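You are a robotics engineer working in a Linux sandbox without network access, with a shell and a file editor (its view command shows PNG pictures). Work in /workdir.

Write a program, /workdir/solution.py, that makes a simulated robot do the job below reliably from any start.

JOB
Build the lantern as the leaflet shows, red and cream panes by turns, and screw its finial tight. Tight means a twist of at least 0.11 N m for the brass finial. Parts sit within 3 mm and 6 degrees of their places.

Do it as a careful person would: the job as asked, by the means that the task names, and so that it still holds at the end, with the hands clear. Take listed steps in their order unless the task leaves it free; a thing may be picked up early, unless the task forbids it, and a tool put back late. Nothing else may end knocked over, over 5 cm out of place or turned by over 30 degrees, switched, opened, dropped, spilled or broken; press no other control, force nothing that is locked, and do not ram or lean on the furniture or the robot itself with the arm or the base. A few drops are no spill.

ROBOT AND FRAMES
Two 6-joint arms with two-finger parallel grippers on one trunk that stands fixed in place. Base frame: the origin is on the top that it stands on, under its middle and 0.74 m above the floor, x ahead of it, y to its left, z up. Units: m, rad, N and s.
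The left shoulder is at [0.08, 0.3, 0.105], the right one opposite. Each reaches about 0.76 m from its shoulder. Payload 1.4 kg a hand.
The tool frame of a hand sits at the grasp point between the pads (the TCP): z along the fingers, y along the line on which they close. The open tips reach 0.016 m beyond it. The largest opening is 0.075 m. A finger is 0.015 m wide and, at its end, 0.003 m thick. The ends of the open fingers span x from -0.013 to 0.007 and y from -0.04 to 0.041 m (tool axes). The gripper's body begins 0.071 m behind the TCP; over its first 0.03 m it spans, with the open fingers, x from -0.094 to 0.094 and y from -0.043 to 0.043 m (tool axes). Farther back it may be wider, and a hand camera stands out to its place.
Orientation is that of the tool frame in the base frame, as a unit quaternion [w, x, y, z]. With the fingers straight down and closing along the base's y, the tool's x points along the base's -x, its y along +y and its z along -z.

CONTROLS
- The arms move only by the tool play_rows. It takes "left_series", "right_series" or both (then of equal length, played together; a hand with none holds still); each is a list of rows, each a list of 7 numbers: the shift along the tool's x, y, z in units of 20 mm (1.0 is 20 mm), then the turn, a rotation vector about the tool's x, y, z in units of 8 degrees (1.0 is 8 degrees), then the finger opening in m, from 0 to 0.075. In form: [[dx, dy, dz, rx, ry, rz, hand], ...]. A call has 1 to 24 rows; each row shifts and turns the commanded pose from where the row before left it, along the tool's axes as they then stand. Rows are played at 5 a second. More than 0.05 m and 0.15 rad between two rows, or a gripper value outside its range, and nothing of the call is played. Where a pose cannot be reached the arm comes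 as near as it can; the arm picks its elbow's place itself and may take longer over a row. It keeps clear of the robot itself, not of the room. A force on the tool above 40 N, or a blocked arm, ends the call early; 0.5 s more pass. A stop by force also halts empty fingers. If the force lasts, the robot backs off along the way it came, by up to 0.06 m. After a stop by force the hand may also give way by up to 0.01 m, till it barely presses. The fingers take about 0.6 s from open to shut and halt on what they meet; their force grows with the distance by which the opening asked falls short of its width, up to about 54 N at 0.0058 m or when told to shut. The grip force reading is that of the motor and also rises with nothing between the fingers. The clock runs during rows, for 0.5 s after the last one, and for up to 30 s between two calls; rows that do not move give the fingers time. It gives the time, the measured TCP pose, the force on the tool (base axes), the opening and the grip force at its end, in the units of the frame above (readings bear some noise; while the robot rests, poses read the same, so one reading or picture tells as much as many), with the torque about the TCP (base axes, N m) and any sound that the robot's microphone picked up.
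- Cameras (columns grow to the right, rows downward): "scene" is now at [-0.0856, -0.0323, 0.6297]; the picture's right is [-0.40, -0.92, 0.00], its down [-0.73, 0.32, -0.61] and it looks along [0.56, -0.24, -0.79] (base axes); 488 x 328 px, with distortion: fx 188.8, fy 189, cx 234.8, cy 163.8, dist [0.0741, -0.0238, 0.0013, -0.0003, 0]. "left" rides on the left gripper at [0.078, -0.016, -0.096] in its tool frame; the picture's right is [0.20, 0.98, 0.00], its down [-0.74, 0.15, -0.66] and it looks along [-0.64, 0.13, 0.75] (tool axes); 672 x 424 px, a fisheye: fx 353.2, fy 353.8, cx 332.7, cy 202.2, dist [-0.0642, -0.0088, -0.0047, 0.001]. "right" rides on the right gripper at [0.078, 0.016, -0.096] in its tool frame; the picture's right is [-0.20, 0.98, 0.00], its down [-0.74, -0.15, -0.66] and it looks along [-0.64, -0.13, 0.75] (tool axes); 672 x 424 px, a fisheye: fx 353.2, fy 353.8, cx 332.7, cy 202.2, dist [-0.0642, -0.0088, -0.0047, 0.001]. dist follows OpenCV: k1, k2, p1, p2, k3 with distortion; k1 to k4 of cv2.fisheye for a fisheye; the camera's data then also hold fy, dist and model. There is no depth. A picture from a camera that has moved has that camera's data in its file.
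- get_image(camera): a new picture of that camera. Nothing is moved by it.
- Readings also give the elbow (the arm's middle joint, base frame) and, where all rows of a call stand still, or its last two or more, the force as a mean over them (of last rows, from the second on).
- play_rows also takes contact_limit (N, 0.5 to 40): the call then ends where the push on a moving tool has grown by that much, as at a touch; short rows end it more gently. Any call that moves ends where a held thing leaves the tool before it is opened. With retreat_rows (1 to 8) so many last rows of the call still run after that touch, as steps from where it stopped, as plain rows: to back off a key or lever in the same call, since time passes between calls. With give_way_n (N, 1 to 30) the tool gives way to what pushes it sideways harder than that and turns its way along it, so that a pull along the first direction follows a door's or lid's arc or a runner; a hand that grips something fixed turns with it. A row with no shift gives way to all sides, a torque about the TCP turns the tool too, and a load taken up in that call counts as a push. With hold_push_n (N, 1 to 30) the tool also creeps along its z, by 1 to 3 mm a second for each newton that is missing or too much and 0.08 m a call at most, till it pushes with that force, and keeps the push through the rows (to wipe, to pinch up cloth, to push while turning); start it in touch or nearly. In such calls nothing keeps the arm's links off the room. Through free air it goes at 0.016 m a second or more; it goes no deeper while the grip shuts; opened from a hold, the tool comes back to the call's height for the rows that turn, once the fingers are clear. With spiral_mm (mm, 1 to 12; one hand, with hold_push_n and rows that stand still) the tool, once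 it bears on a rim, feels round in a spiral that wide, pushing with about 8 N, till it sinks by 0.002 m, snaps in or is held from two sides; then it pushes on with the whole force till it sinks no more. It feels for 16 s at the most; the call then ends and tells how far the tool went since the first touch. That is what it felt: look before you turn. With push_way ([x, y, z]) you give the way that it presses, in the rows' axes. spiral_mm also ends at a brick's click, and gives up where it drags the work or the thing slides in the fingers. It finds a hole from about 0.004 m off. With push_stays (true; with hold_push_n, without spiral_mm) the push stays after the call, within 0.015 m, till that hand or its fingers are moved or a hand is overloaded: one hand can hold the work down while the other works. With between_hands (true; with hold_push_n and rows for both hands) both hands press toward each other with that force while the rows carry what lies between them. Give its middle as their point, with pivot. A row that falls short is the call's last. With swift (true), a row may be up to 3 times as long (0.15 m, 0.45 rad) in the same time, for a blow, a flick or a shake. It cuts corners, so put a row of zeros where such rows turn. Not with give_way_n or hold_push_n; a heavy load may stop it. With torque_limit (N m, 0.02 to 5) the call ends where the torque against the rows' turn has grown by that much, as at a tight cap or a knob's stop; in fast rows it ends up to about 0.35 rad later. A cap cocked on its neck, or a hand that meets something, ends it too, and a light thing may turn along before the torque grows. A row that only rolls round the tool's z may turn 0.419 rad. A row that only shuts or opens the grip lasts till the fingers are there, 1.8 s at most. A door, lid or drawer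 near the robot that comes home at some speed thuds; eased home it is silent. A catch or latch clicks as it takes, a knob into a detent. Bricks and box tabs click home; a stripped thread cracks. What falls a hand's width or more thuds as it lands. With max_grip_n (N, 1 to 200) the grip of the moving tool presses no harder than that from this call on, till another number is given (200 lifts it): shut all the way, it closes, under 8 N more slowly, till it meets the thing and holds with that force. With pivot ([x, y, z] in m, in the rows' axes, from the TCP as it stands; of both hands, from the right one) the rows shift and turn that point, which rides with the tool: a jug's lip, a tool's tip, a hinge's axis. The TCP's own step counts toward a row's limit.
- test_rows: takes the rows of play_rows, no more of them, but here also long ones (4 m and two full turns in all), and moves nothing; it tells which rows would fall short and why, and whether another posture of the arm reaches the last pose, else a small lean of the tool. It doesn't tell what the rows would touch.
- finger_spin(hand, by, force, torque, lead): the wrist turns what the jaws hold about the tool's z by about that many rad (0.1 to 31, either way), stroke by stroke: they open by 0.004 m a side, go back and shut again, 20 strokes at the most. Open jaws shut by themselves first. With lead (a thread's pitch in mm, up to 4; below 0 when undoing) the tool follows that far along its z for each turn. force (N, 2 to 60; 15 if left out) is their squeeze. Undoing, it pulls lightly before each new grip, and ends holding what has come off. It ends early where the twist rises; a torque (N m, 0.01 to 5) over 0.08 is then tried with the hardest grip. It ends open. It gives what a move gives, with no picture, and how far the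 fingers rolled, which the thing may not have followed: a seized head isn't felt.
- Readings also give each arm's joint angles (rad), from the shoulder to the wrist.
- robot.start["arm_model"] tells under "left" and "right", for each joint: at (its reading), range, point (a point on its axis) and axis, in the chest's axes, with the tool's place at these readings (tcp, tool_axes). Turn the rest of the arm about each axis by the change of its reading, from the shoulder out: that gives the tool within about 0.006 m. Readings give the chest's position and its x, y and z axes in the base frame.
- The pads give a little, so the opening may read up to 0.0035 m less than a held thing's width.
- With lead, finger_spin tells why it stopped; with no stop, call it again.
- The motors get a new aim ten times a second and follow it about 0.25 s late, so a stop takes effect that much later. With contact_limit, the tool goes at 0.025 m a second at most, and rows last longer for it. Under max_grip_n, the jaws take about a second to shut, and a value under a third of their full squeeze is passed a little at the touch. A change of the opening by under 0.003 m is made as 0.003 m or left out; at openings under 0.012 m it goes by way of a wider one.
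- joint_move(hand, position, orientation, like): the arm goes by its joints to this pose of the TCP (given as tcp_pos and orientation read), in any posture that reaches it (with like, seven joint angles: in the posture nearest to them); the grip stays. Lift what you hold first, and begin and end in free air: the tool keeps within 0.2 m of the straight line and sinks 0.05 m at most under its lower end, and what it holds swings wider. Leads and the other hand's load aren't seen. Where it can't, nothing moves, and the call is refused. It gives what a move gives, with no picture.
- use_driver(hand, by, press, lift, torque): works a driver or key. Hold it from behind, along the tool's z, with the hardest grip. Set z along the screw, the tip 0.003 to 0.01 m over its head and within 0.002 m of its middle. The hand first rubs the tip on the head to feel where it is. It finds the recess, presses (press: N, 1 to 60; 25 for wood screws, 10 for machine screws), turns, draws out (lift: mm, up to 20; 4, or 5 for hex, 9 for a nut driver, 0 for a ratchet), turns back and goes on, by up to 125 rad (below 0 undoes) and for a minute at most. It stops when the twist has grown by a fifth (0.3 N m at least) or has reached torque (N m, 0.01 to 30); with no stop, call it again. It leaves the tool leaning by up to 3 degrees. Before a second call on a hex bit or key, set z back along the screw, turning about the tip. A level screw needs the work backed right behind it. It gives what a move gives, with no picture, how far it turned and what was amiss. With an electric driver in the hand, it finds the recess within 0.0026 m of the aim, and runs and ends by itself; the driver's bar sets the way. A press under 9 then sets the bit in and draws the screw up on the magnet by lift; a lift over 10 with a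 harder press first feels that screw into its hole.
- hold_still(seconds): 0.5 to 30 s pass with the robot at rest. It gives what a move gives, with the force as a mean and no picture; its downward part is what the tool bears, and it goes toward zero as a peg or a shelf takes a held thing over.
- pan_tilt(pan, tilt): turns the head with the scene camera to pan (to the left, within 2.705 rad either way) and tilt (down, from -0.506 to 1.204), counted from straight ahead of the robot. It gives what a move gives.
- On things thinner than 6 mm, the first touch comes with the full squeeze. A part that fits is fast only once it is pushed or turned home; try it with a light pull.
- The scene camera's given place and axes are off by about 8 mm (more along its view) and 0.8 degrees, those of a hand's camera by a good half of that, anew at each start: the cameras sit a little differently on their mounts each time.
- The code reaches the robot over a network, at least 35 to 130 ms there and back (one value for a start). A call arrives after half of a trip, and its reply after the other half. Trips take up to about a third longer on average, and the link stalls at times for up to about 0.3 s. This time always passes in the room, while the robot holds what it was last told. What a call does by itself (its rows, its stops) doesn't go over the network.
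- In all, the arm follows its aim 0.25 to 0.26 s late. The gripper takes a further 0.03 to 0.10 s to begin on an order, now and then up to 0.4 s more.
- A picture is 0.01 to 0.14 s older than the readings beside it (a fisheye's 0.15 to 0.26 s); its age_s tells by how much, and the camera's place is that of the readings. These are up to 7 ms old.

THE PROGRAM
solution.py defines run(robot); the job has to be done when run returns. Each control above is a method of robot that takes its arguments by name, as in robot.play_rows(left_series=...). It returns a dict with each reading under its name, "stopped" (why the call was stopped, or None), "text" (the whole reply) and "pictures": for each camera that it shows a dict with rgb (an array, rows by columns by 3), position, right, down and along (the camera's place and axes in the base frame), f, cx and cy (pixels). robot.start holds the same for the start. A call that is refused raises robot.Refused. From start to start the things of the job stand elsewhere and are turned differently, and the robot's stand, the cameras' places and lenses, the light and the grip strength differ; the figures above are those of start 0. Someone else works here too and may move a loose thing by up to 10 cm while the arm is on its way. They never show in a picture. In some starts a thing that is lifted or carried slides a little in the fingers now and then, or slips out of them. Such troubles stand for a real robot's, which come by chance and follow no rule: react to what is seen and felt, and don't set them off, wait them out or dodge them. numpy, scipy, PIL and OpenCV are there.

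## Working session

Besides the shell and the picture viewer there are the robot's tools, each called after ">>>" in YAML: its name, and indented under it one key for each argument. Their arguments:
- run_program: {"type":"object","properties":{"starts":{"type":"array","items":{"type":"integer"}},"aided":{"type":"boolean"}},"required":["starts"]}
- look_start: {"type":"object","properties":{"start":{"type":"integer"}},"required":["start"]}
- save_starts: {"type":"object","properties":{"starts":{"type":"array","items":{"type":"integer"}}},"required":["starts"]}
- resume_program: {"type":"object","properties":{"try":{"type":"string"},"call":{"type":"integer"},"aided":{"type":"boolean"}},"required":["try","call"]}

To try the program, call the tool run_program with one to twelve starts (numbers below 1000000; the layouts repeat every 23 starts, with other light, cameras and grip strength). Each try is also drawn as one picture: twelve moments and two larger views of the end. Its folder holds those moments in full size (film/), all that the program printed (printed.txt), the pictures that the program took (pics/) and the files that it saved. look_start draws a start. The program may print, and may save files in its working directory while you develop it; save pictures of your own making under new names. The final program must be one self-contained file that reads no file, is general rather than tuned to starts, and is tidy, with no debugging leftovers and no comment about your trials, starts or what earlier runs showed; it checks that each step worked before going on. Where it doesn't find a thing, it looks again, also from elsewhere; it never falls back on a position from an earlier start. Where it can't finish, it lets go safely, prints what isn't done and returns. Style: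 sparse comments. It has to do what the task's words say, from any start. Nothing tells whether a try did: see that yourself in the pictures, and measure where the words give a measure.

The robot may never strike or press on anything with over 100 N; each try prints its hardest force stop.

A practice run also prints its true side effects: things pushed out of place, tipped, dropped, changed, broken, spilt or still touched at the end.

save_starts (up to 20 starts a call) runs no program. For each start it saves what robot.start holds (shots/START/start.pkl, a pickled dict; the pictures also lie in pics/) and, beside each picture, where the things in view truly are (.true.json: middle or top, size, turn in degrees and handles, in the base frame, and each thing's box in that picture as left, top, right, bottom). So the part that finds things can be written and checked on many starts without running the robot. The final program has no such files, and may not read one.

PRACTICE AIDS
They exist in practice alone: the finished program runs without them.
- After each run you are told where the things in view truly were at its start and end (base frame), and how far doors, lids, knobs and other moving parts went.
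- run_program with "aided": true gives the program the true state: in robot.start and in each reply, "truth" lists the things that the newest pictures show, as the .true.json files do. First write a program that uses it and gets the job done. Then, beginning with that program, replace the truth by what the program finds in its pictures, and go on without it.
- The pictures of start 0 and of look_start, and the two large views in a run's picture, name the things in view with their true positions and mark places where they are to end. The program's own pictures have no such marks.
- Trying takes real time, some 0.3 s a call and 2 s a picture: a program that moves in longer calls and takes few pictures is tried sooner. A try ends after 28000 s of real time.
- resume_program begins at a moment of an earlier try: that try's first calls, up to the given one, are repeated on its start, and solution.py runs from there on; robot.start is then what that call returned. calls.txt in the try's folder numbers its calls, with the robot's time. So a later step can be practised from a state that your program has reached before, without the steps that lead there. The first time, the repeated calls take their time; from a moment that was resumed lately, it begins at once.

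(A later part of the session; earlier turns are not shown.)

```bash
cd /workdir; cut -c1-170 runs/043_start17/trace.txt | grep -v "^  lantern\|^  rack"
```

```text
* survey t11 c6
TAKE candle [ 462.3 -428.2] tilt 8 h 0.040 w 38 lean 0 t72 c42
  see 18 [-1.4 -0.5  0.8 -0.8  0.2 -0. ] 0.89/112 true-est [ 1.2 -4.7 -0.6] tilt 0/0.7
  see 19 [ 0.4  0.9  0.8 -0.3  0.1 -0. ] 0.79/111 true-est [ 0.7 -5.7 -1.4] tilt 0/1.0
  held 20 slid 0.4 [-0.1  0.2 -0.2  0.1 -0.2 -0. ] 0.68/96 used true-est [ 1.1 -4.5 -1.9] tilt 0/1.3
  taken  0.0371 17.3
 PUT t98 c53
! DROP at row 5 of 24
   [put candle 107.2]
  DONE the candle is not where it was no truth
! Lost('the candle is not where it was') t109 c57 < work:2520 build_frame:2320 fill:2766 fill:2269 install:2253 put:2156 _dbring:2754 bring:2100 travel:1571 check_grip:15
* regain t109 c57
  locate base  [ 0.8  0.6  0.3  0.1  0.  -0. ] None true-est [ 2.1 -6.4 -0.3] tilt 0/0.1
  locate roof  [ 0.6 -0.8  0.8  0.3 -0.1  0.1] None true-est [ 2.  -4.8 -0.8] tilt 0/0.3
  scour candle 21 33
   refine 13 [ 465.7 -359.2  213. ] -> [ 468.2 -355.8  202.8] lean 8.8 0.10/323
   refine 13 [ 466.1 -359.1  208. ] -> [ 467.2 -350.9  204.3] lean 8.2 0.11/321
   refine 13 [ 465.6 -359.3  193.1] -> [ 470.3 -346.7  188.9] lean 15.7 0.10/343
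   refine 13 [ 466. -359.  201.] -> [ 482.6 -346.   196.9] lean 9.4 0.10/327
   refine 13 [ 466.1 -359.5  214.4] -> [ 457.9 -354.   209.4] lean 9.0 0.11/300
   refine 13 [ 466.2 -358.8  191.2] -> [ 477.7 -345.7  186.6] lean 10.0 0.12/341
  locate candle the candle is not where it was [0. 0. 0. 0. 0. 0.] None no truth
! Lost('the candle is not where it was') t147 c85 < regain:2513 locate:1727 scour:1718
* regain t147 c85
  locate base  [-0.4 -0.7 -0.3 -0.1  0.1 -0.2] None true-est [ 2.1 -5.7  0. ] tilt 0/0.1
  locate roof  [-0.4  0.1 -0.1 -0.3 -0.1 -0. ] None true-est [ 2.5 -4.8 -0.7] tilt 0/0.2
  scour candle 34 46
   refine 13 [ 359.7 -347.8  185.1] -> [ 365.2 -353.2  186.9] lean 3.5 0.16/249
   refine 13 [ 484.7 -324.1  213.6] -> [ 481.4 -323.4  202.7] lean 10.7 0.17/260
   refine 13 [ 375.1 -383.7   21.3] -> [ 378.3 -383.3   18.6] lean 26.6 0.26/491
   refine 13 [ 359.1 -348.   217. ] -> [ 353.2 -345.6  210.6] lean 10.1 0.11/209
   refine 13 [ 486.9 -323.6  199.1] -> [ 492.2 -322.4  203. ] lean 5.9 0.18/292
   refine 13 [ 287.  -414.6  214. ] -> [ 284.6 -400.7  197.1] lean 7.2 0.15/451
  locate candle the candle is not where it was [0. 0. 0. 0. 0. 0.] None no truth
! Lost('the candle is not where it was') t205 c114 < regain:2513 locate:1727 scour:1718
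* regain t205 c114
  locate base  [-0.8  0.2 -0.2  0.   0.   0. ] None true-est [ 2.9 -5.5  0.3] tilt 0/0.1
  locate roof  [ 1.3 -0.4  0.3  0.2  0.  -0.2] None true-est [ 1.2 -5.  -1. ] tilt 0/0.3
  scour candle 47 59
   refine 13 [ 459.5 -377.7  219.1] -> [ 456.1 -379.8  214.3] lean 168.7 0.16/258
   refine 13 [ 366.6 -386.8   36.1] -> [ 372.2 -385.5   29.5] lean 147.4 0.31/350
   refine 13 [ 366.7 -386.6   35.6] -> [ 371.4 -385.    30.8] lean 147.7 0.31/345
   refine 13 [ 459.2 -377.7  193.6] -> [ 453.2 -377.4  197.6] lean 16.3 0.13/359
   refine 13 [ 459.  -378.   211.7] -> [ 466.3 -375.   195.5] lean 7.7 0.11/352
   refine 13 [ 459.1 -377.7  225.5] -> [ 463.1 -379.6  238. ] lean 171.8 0.15/227
   refine 16 [ 372.2 -385.5   29.5] -> [ 366.5 -382.4   40. ] lean 143.4 0.26/419
   refine 16 [ 371.4 -385.    30.8] -> [ 367.1 -381.5   37. ] lean 32.3 0.24/551
  locate candle the candle is not where it was [0. 0. 0. 0. 0. 0.] None no truth
! Lost('the candle is not where it was') t299 c155 < regain:2513 locate:1727 scour:1718
* regain t299 c155
  locate base  [-0.6 -0.2  0.6  0.1  0.2  0.2] None true-est [ 3.3 -4.9 -0.4] tilt 0/0.3
  locate roof  [ 0.3  1.1  0.2 -0.1 -0.1  0. ] None true-est [ 1.5 -6.1 -1.2] tilt 0/0.3
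  scour candle 66 78
   refine 13 [ 359.8 -321.   207.6] -> [ 355.4 -319.2  204. ] lean 8.1 0.11/221
   refine 13 [ 360.  -320.8  193.5] -> [ 353.6 -312.6  190.3] lean 3.4 0.15/254
   refine 13 [ 359.8 -320.4  193.4] -> [ 356.3 -310.3  188.8] lean 8.6 0.15/264
   refine 13 [ 359.9 -320.8  199.7] -> [ 355.8 -310.7  189.3] lean 3.7 0.17/244
   refine 13 [ 359.9 -320.6  211.4] -> [ 358.1 -318.   205.8] lean 8.1 0.11/208
   refine 13 [ 359.9 -320.8  217.4] -> [ 358.4 -318.3  206.5] lean 4.3 0.18/205
  locate candle the candle is not where it was [0. 0. 0. 0. 0. 0.] None no truth
! Lost('the candle is not where it was') t338 c183 < regain:2513 locate:1727 scour:1718
* regain t338 c183
  locate base  [ 0.4 -0.2  0.2 -0.   0.  -0. ] None true-est [ 2.8 -5.  -0.5] tilt 0/0.3
  locate roof  [-0.8  0.1  0.1 -0.   0.  -0.1] None true-est [ 2.3 -5.8 -1.3] tilt 0/0.3
  scour candle 79 91
   refine 13 [ 453.5 -387.2  215.1] -> [ 456.  -373.5  214.9] lean 2.7 0.12/314
   refine 13 [ 365.2 -386.9   36. ] -> [ 367.9 -378.7   28.9] lean 26.5 0.20/481
   refine 13 [ 365.2 -386.7   36.1] -> [ 370.8 -386.7   30. ] lean 140.9 0.31/376
   refine 13 [ 453.6 -386.9  208.8] -> [ 454.7 -373.7  217.1] lean 7.9 0.08/308
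   refine 13 [ 370.1 -309.4  215.1] -> [ 369.9 -307.6  202.5] lean 13.9 0.23/222
   refine 13 [ 369.9 -309.7  209.2] -> [ 370.3 -307.6  202.3] lean 15.0 0.20/223
   refine 16 [ 370.8 -386.7   30. ] -> [ 365.6 -382.3   11.2] lean 37.8 0.17/531
  locate candle the candle is not where it was [0. 0. 0. 0. 0. 0.] None no truth
! Lost('the candle is not where it was') t424 c218 < regain:2513 locate:1727 scour:1718
* regain t424 c218
  locate base  [ 1.1  0.8 -0.6  0.  -0.2  0. ] None true-est [ 2.4 -6.2  0.1] tilt 0/0.2
  locate roof  [-1.6  0.2 -0.1  0.   0.2 -0.2] None true-est [ 3.7 -5.2 -1.2] tilt 0/0.2
  scour candle 95 107
   refine 13 [ 468.  -361.8  217. ] -> [ 456.4 -355.1  208.9] lean 8.2 0.11/304
   refine 13 [ 467.9 -361.9  213.7] -> [ 465.9 -356.9  202.2] lean 8.5 0.11/314
   refine 13 [ 467.9 -361.8  198.5] -> [ 465.4 -357.   202.1] lean 9.0 0.12/335
   refine 13 [ 468.  -361.8  211.4] -> [ 473.4 -349.3  206.1] lean 16.0 0.10/321
   refine 13 [ 468.  -361.5  212.4] -> [ 465.4 -356.9  201.9] lean 9.1 0.13/319
   refine 13 [ 467.8 -361.9  192.4] -> [ 471.  -354.8  192.4] lean 8.7 0.09/343
  locate candle the candle is not where it was [0. 0. 0. 0. 0. 0.] None no truth
! Lost('the candle is not where it was') t464 c246 < regain:2513 locate:1727 scour:1718
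* regain t464 c246
  locate base  [ 0.1 -0.3  0.2 -0.  -0.1 -0.2] None true-est [ 2.1 -6.  -0.1] tilt 0/0.1
  locate roof  [ 0.8 -0.6  0.  -0.2 -0.1  0.2] None true-est [ 2.8 -5.1 -1.2] tilt 0/0.2
  scour candle 108 120
   refine 13 [ 375.3 -383.2   21.1] -> [ 375.7 -384.    21.7] lean 27.4 0.27/498
   refine 13 [ 426.5 -426.6  208.8] -> [ 414.2 -429.4  197.9] lean 173.6 0.18/257
   refine 13 [ 483.9 -323.6  208.9] -> [ 475.5 -323.   204.4] lean 7.5 0.24/259
   refine 13 [ 366.9 -386.2   34.9] -> [ 375.2 -383.3   22.7] lean 27.4 0.26/485
   refine 13 [ 553.3 -305.1   34.4] -> [ 551.7 -304.8   33.2] lean 51.9 1.00/2
   refine 13 [ 361.3 -346.6  201.1] -> [ 351.4 -338.4  194.5] lean 5.5 0.11/258
  locate candle the candle is not where it was [0. 0. 0. 0. 0. 0.] None no truth
! Lost('the candle is not where it was') t523 c276 < regain:2513 locate:1727 scour:1718
* regain t523 c276
  locate base  [-0.7 -0.6  0.7 -0.   0.1  0.3] None true-est [ 2.5 -5.1 -0.7] tilt 0/0.2
  locate roof  [-0.9  0.  -1.1  0.1  0.1 -0.1] None true-est [ 3.5 -4.7 -0.1] tilt 0/0.1
  scour candle 121 133
   refine 13 [ 459.3 -377.2  218.6] -> [ 448.  -381.5  222.2] lean 1.9 0.13/289
   refine 13 [ 366.4 -386.9   36.1] -> [ 380.6 -381.6   16.1] lean 31.2 0.25/456
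   refine 13 [ 459.2 -377.1  199. ] -> [ 465.5 -374.7  194.1] lean 5.9 0.11/348
   refine 13 [ 459.1 -377.6  192.8] -> [ 468.7 -374.2  195.8] lean 11.5 0.14/339
   refine 13 [ 373.6 -383.6   21.6] -> [ 375.5 -382.6   18.9] lean 19.3 0.24/434
   refine 13 [ 459.3 -376.9  209.6] -> [ 467.8 -374.4  195.4] lean 7.1 0.12/344
  locate candle the candle is not where it was [0. 0. 0. 0. 0. 0.] None no truth
! Lost('the candle is not where it was') t578 c304 < regain:2513 locate:1727 scour:1718
base [0.249, -0.163] 31.0 | po1 [211  37 -17] 0 | pa3 [ 96  63 -15] 0 | po1 [165  38 -17] 0 | pa4 [141  10 -15] 0 | po1 [119  39 -17] 0 | pa4 [ 96 -64 -15] 3 | po1 [210  
```

```bash
cd /workdir; cut -c1-160 runs/043_start2/trace.txt | grep -v "^  lantern\|^  rack\|locate base\|locate roof\|locate finial" | sed -n '/TAKE pane/,$p' | head -120
```

```text
TAKE pane [ 242.9 -373.4] tilt 15 h 0.114 w 5 lean 0 t429 c324
  taken  0.0041 54.9
 PUT t452 c332
! DROP at row 3 of 24
   [put pane 458.5]
  DONE the pane is not where it was no truth
! Lost('the pane is not where it was') t460 c336 < work:2520 build_frame:2325 fill:2269 install:2253 put:2156 _dbring:2754 bring:2100 travel:1571 check_grip:157
* regain t460 c336
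  scour pane 67 79
   refine 13 [ 113.7 -514.2  232.3] -> [ 116.9 -516.   213.8] lean 1.4 0.28/175
   refine 13 [ 184.2 -470.4   62.8] -> [ 190.8 -477.7   53.9] lean 40.8 0.12/589
   refine 13 [ 182.7 -469.6   64. ] -> [ 193.  -462.7   58.2] lean 37.6 0.13/591
   refine 13 [ 213.8 -519.4    6.4] -> [ 214.  -519.4    4. ] lean 89.7 0.41/504
   refine 13 [ 183.4 -475.2   60.6] -> [ 182.5 -469.6   59.7] lean 42.9 0.11/602
   refine 13 [ 183.5 -471.1   63.6] -> [ 181.  -479.4   51.6] lean 40.4 0.13/624
   refine 17 [ 214.  -519.4    4. ] -> [ 213.9 -522.7    5.2] lean 89.3 0.43/536
  locate pane  [  7.9  14.6 -64.4  59.7  85.6 -70.6] None true-est [-16.9  -5.3  -2.2] tilt 90/89.3
TAKE pane [ 287.6 -375.5] tilt 15 h 0.114 w 5 lean 0 t539 c373
  taken  0.0041 55.0
 PUT t563 c384
   foot 86 -0.7
  lower [ 1.1 -0.2 16.7] -> [ 0.8  0.2 11.7] False F 3.8 t593 c410
  lower [ 0.3 -0.8 17.1] -> [-0.3 -0.2  7.5] True F 0.3 t603 c422
  lower [-0.3  0.3  0.7] -> [-0.   0.1  0.7] False F 2.6 t608 c426
  DONE  true-est [-12.4  -9.1  -0. ] tilt 0/0.1
TAKE pane [ 333.2 -373.8] tilt 15 h 0.114 w 5 lean 0 t621 c432
  taken  0.0041 54.6
 PUT t644 c443
   foot 91 -0.2
  lower [-0.4 -1.1 16.3] -> [-0.4  0.9  7.6] True F -0.4 t666 c462
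  lower [ 0.3  1.2 -0.3] -> [-0.6  0.9  0.7] False F 3.1 t671 c466
  DONE  true-est [-15.7  -8.5  -0.2] tilt 1/0.1
TAKE pane [ 239.2 -461.7] tilt 64 h 0.120 w 52 lean 89 t684 c472
  see 94 [-2.4  0.5 -2.6 -0.3 -0.9  0. ] 0.75/68 true-est [-18.6  -7.4  -5.6] tilt 90/88.4
  see 95 [ 0.1 -0.3 -0.2 -0.1 -0.  -0. ] 0.67/66 true-est [-18.6  -7.6  -5.6] tilt 90/88.4
  taken  0.0514 16.2
 SET [ 171.8 -134.2    0. ] lean 0 yaw 26 t706 c483
  set  true-est [ -9.1 -11.4  24.5] tilt 5/5.6 t751 c517
TAKE pane [ 177.  -140.3] tilt 15 h 0.114 w 5 lean 6 t751 c517
  see 97 [ 5.3 -3.7 -0.1  0.1 -2.6 -1.6] 0.24/131 true-est [ -7.9 -11.1   2.3] tilt 0/6.1
  taken the pane is not where it was 0.0326 0.1
! Lost('the pane is not where it was') t767 c519 < work:2520 build_frame:2325 fill:2269 install:2252 fetch:2219 take:1968 approach:1959 see:1914
* regain t767 c519
  scour pane 98 110
   refine 13 [ 182.9 -138.3   65.3] -> [ 182.2 -141.1   65.3] lean 0.4 0.65/425
   refine 13 [ 182.4 -139.5   66. ] -> [ 182.2 -141.1   65.3] lean 0.4 0.65/425
   refine 13 [ 182.3 -138.6   65.2] -> [ 182.2 -141.1   65.3] lean 0.4 0.65/425
   refine 13 [ 182.7 -139.8   65.8] -> [ 182.2 -141.1   65.3] lean 0.4 0.65/425
   refine 13 [ 182.5 -138.9   65.7] -> [ 182.2 -141.1   65.3] lean 0.4 0.65/425
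   refine 13 [ 182.6 -139.    65.5] -> [ 182.2 -141.1   65.3] lean 0.4 0.65/425
   refine 17 [ 182.2 -141.1   65.3] -> [ 182.1 -140.4   65.4] lean 0.4 0.36/583
   refine 17 [ 182.2 -141.1   65.3] -> [ 182.3 -140.2   66.1] lean 0.8 0.35/582
   refine 17 [ 182.2 -141.1   65.3] -> [ 182.3 -140.7   65.3] lean 0.7 0.38/584
  locate pane the pane is not where it was [0. 0. 0. 0. 0. 0.] None true-est [ -4.1 -13.4   2.5] tilt 0/5.6
! Lost('the pane is not where it was') t880 c575 < regain:2513 locate:1727 scour:1718
* regain t880 c575
  scour pane 123 135
   refine 13 [ 182.4 -141.9   68.8] -> [ 182.6 -142.4   68.5] lean 0.1 0.53/497
   refine 13 [ 182.4 -142.4   68.9] -> [ 182.6 -142.5   68.6] lean 0.1 0.53/497
   refine 13 [ 182.2 -142.2   68.3] -> [ 182.6 -142.4   68.5] lean 0.1 0.53/497
   refine 13 [ 182.  -142.4   68.7] -> [ 182.6 -142.4   68.5] lean 0.1 0.53/497
   refine 13 [ 182.4 -141.5   67.4] -> [ 182.6 -142.4   68.5] lean 0.0 0.53/497
   refine 13 [ 275.7 -202.7  284.3] -> [ 284.7 -194.8  276.4] lean 20.9 0.12/86
   refine 17 [ 182.6 -142.4   68.5] -> [ 182.6 -140.4   64.4] lean 0.5 0.36/560
   refine 17 [ 182.6 -142.4   68.5] -> [ 182.4 -140.4   64.4] lean 0.7 0.32/587
   refine 17 [ 182.6 -142.4   68.5] -> [ 182.5 -140.4   65. ] lean 1.2 0.35/587
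  locate pane the pane is not where it was [0. 0. 0. 0. 0. 0.] None true-est [ -4.1 -13.4   2.5] tilt 0/5.6
! Lost('the pane is not where it was') t994 c630 < regain:2513 locate:1727 scour:1718
* regain t994 c630
  scour pane 148 160
   refine 13 [ 182.4 -140.8   66. ] -> [ 181.8 -142.6   65.7] lean 0.3 0.53/498
   refine 13 [ 182.4 -141.1   68.1] -> [ 181.9 -142.4   67.5] lean 0.9 0.52/499
   refine 13 [ 182.3 -142.9   67.7] -> [ 181.9 -142.4   67.6] lean 0.8 0.52/499
   refine 13 [ 182.5 -141.9   67.4] -> [ 181.9 -142.4   67.6] lean 0.8 0.52/499
   refine 13 [ 182.6 -141.5   66. ] -> [ 181.9 -142.4   67.5] lean 0.9 0.52/499
   refine 13 [ 131.4 -208.   230.5] -> [ 139.  -212.   224.7] lean 7.6 0.10/187
   refine 17 [ 181.8 -142.6   65.7] -> [ 182.5 -140.5   65.2] lean 0.3 0.41/616
   refine 17 [ 181.9 -142.4   67.5] -> [ 181.7 -139.1   66.3] lean 1.1 0.39/588
   refine 17 [ 181.9 -142.4   67.6] -> [ 182.1 -140.1   66.2] lean 0.2 0.42/588
  locate pane the pane is not where it was [0. 0. 0. 0. 0. 0.] None true-est [ -4.1 -13.4   2.5] tilt 0/5.6
! Lost('the pane is not where it was') t1102 c684 < regain:2513 locate:1727 scour:1718
* regain t1102 c684
  scour pane 173 185
   refine 13 [ 181.8 -142.9   68.5] -> [ 182.5 -142.5   66.6] lean 0.5 0.56/496
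   refine 13 [ 181.3 -142.8   68.8] -> [ 182.5 -142.5   66.6] lean 0.5 0.57/496
   refine 13 [ 181.2 -143.2   68.9] -> [ 182.5 -142.5   66.6] lean 0.5 0.57/496
   refine 13 [ 181.5 -143.1   69.2] -> [ 182.5 -142.5   66.6] lean 0.5 0.56/496
   refine 13 [ 181.2 -143.2   69.3] -> [ 182.5 -142.4   66.6] lean 0.5 0.56/496
   refine 13 [ 264.2 -206.7  216.5] -> [ 269.4 -209.2  214.6] lean 1.7 0.20/284
   refine 17 [ 182.5 -142.5   66.6] -> [ 181.9 -140.5   65.5] lean 0.1 0.40/598
   refine 17 [ 182.5 -142.5   66.6] -> [ 182.  -140.4   65.2] lean 0.2 0.45/597
  locate pane  [  4.5  -2.3   2.    0.2  -8.9 177.9] None true-est [-12.   -7.6  -0.1] tilt 0/0.2
TAKE pane [ 182.  -140.2] tilt 15 h 0.114 w 5 lean 0 t1197 c730
  see 194 [ 0.3 -0.2 -0.4 -0.  -0.1  0.8] 0.77/105 true-est [-11.8  -7.7   0.4] tilt 0/0.2
  see 195 [-0.2 -0.8  0.1 -0.1  0.2  0.2] 0.65/128 true-est [-11.5  -8.3   0.3] tilt 0/0.3
  taken  0.0041 54.9
 PUT t1224 c741
! DROP at row 4 of 8
   [put pane 1228.0]
  DONE the pane is not where it was no truth
! Lost('the pane is not where it was') t1230 c745 < work:2520 build_frame:2325 fill:2269 install:2253 put:2156 _dbring:2754 bring:2100 travel:1571 check_grip:15
* regain t1230 c745
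  scour pane 196 208
   refine 13 [108.  -97.9 247.3] -> [109.8 -96.3 246.2] lean 1.9 0.21/117
   refine 13 [ 285.6 -198.7  229.1] -> [ 283.  -203.9  222.5] lean 10.8 0.15/265
   refine 13 [ 284.  -198.3  220.8] -> [ 281.2 -198.5  201.5] lean 6.7 0.14/342
   refine 13 [ 150.5 -154.3   22.2] -> [ 151.  -158.5   18. ] lean 90.2 0.34/423
   refine 13 [ 154.8 -157.5   26.2] -> [ 150.9 -158.1   18.9] lean 90.3 0.31/403
   refine 13 [ 155.4 -158.4   26.7] -> [ 151.  -158.4   18.6] lean 90.2 0.34/423
   refine 17 [ 151.  -158.5   18. ] -> [ 149.6 -159.3   15.6] lean 89.8 0.26/537
   refine 17 [ 151.  -158.4   18.6] -> [ 150.4 -160.    13.9] lean 88.7 0.25/542
   refine 17 [ 150.9 -158.1   18.9] -> [ 150.5 -159.5   13.4] lean 91.1 0.23/542
  locate pane the pane is not where it was [0. 0. 0. 0. 0. 0.] None no truth
! Lost('the pane is not where it was') t1346 c800 < regain:2513 locate:1727 scour:1718
* regain t1346 c800
  scour pane 221 233
   refine 13 [143.2 -95.3 241.2] -> [151.5 -90.2 233.9] lean 12.1 0.26/65
   refine 13 [143.3 -95.2 249.3] -> [ 146.4 -102.9  244.2] lean 13.4 0.30/64
   refine 13 [ 158.4 -117.7  234.7] -> [ 157.5 -103.6  223.4] lean 10.6 0.24/82
   refine 13 [143.  -95.1 249.3] -> [144.1 -98.1 240.1] lean 10.4 0.21/67
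```

View /workdir/runs/043_start17/film.png

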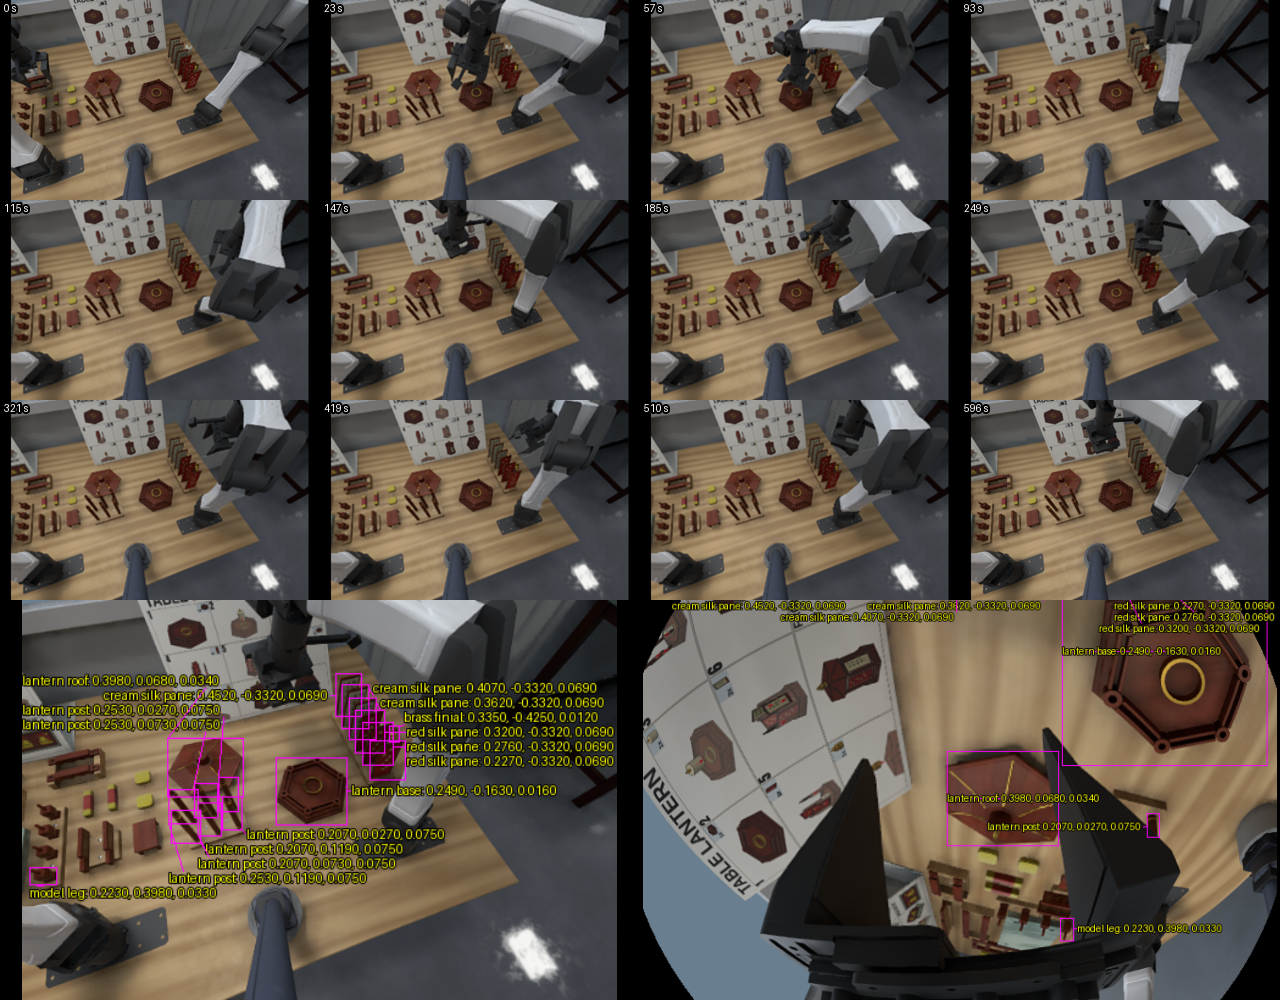

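```bash
cd /workdir; ls; wc -l src/*; cat tools/build.sh; ls runs | tail -8
```

```text
__pycache__
dev
pics
runs
shots
solution.py
src
src_040
src_041
start0
tools
view
   174 src/a_geom.py
   387 src/b_vision.py
   210 src/c_models.py
   263 src/d_arm.py
   296 src/e_find.py
   127 src/f_plan.py
   270 src/g_work.py
   156 src/h_hand.py
   447 src/i_build.py
   151 src/j_finial.py
    76 src/k_job.py
     7 src/z_run.py
  2564 total
#!/bin/bash
cd /workdir
if [ -z "$1" ]; then cat src/[a-z]_*.py > solution.py; else cat src/[a-y]_*.py dev/hooks.py "${@/#/dev/}" > solution.py; fi
python3 -m py_compile solution.py
040_start24
040_start27
040_start3
041_start17
041_start2
042_start17
043_start17
043_start2
```

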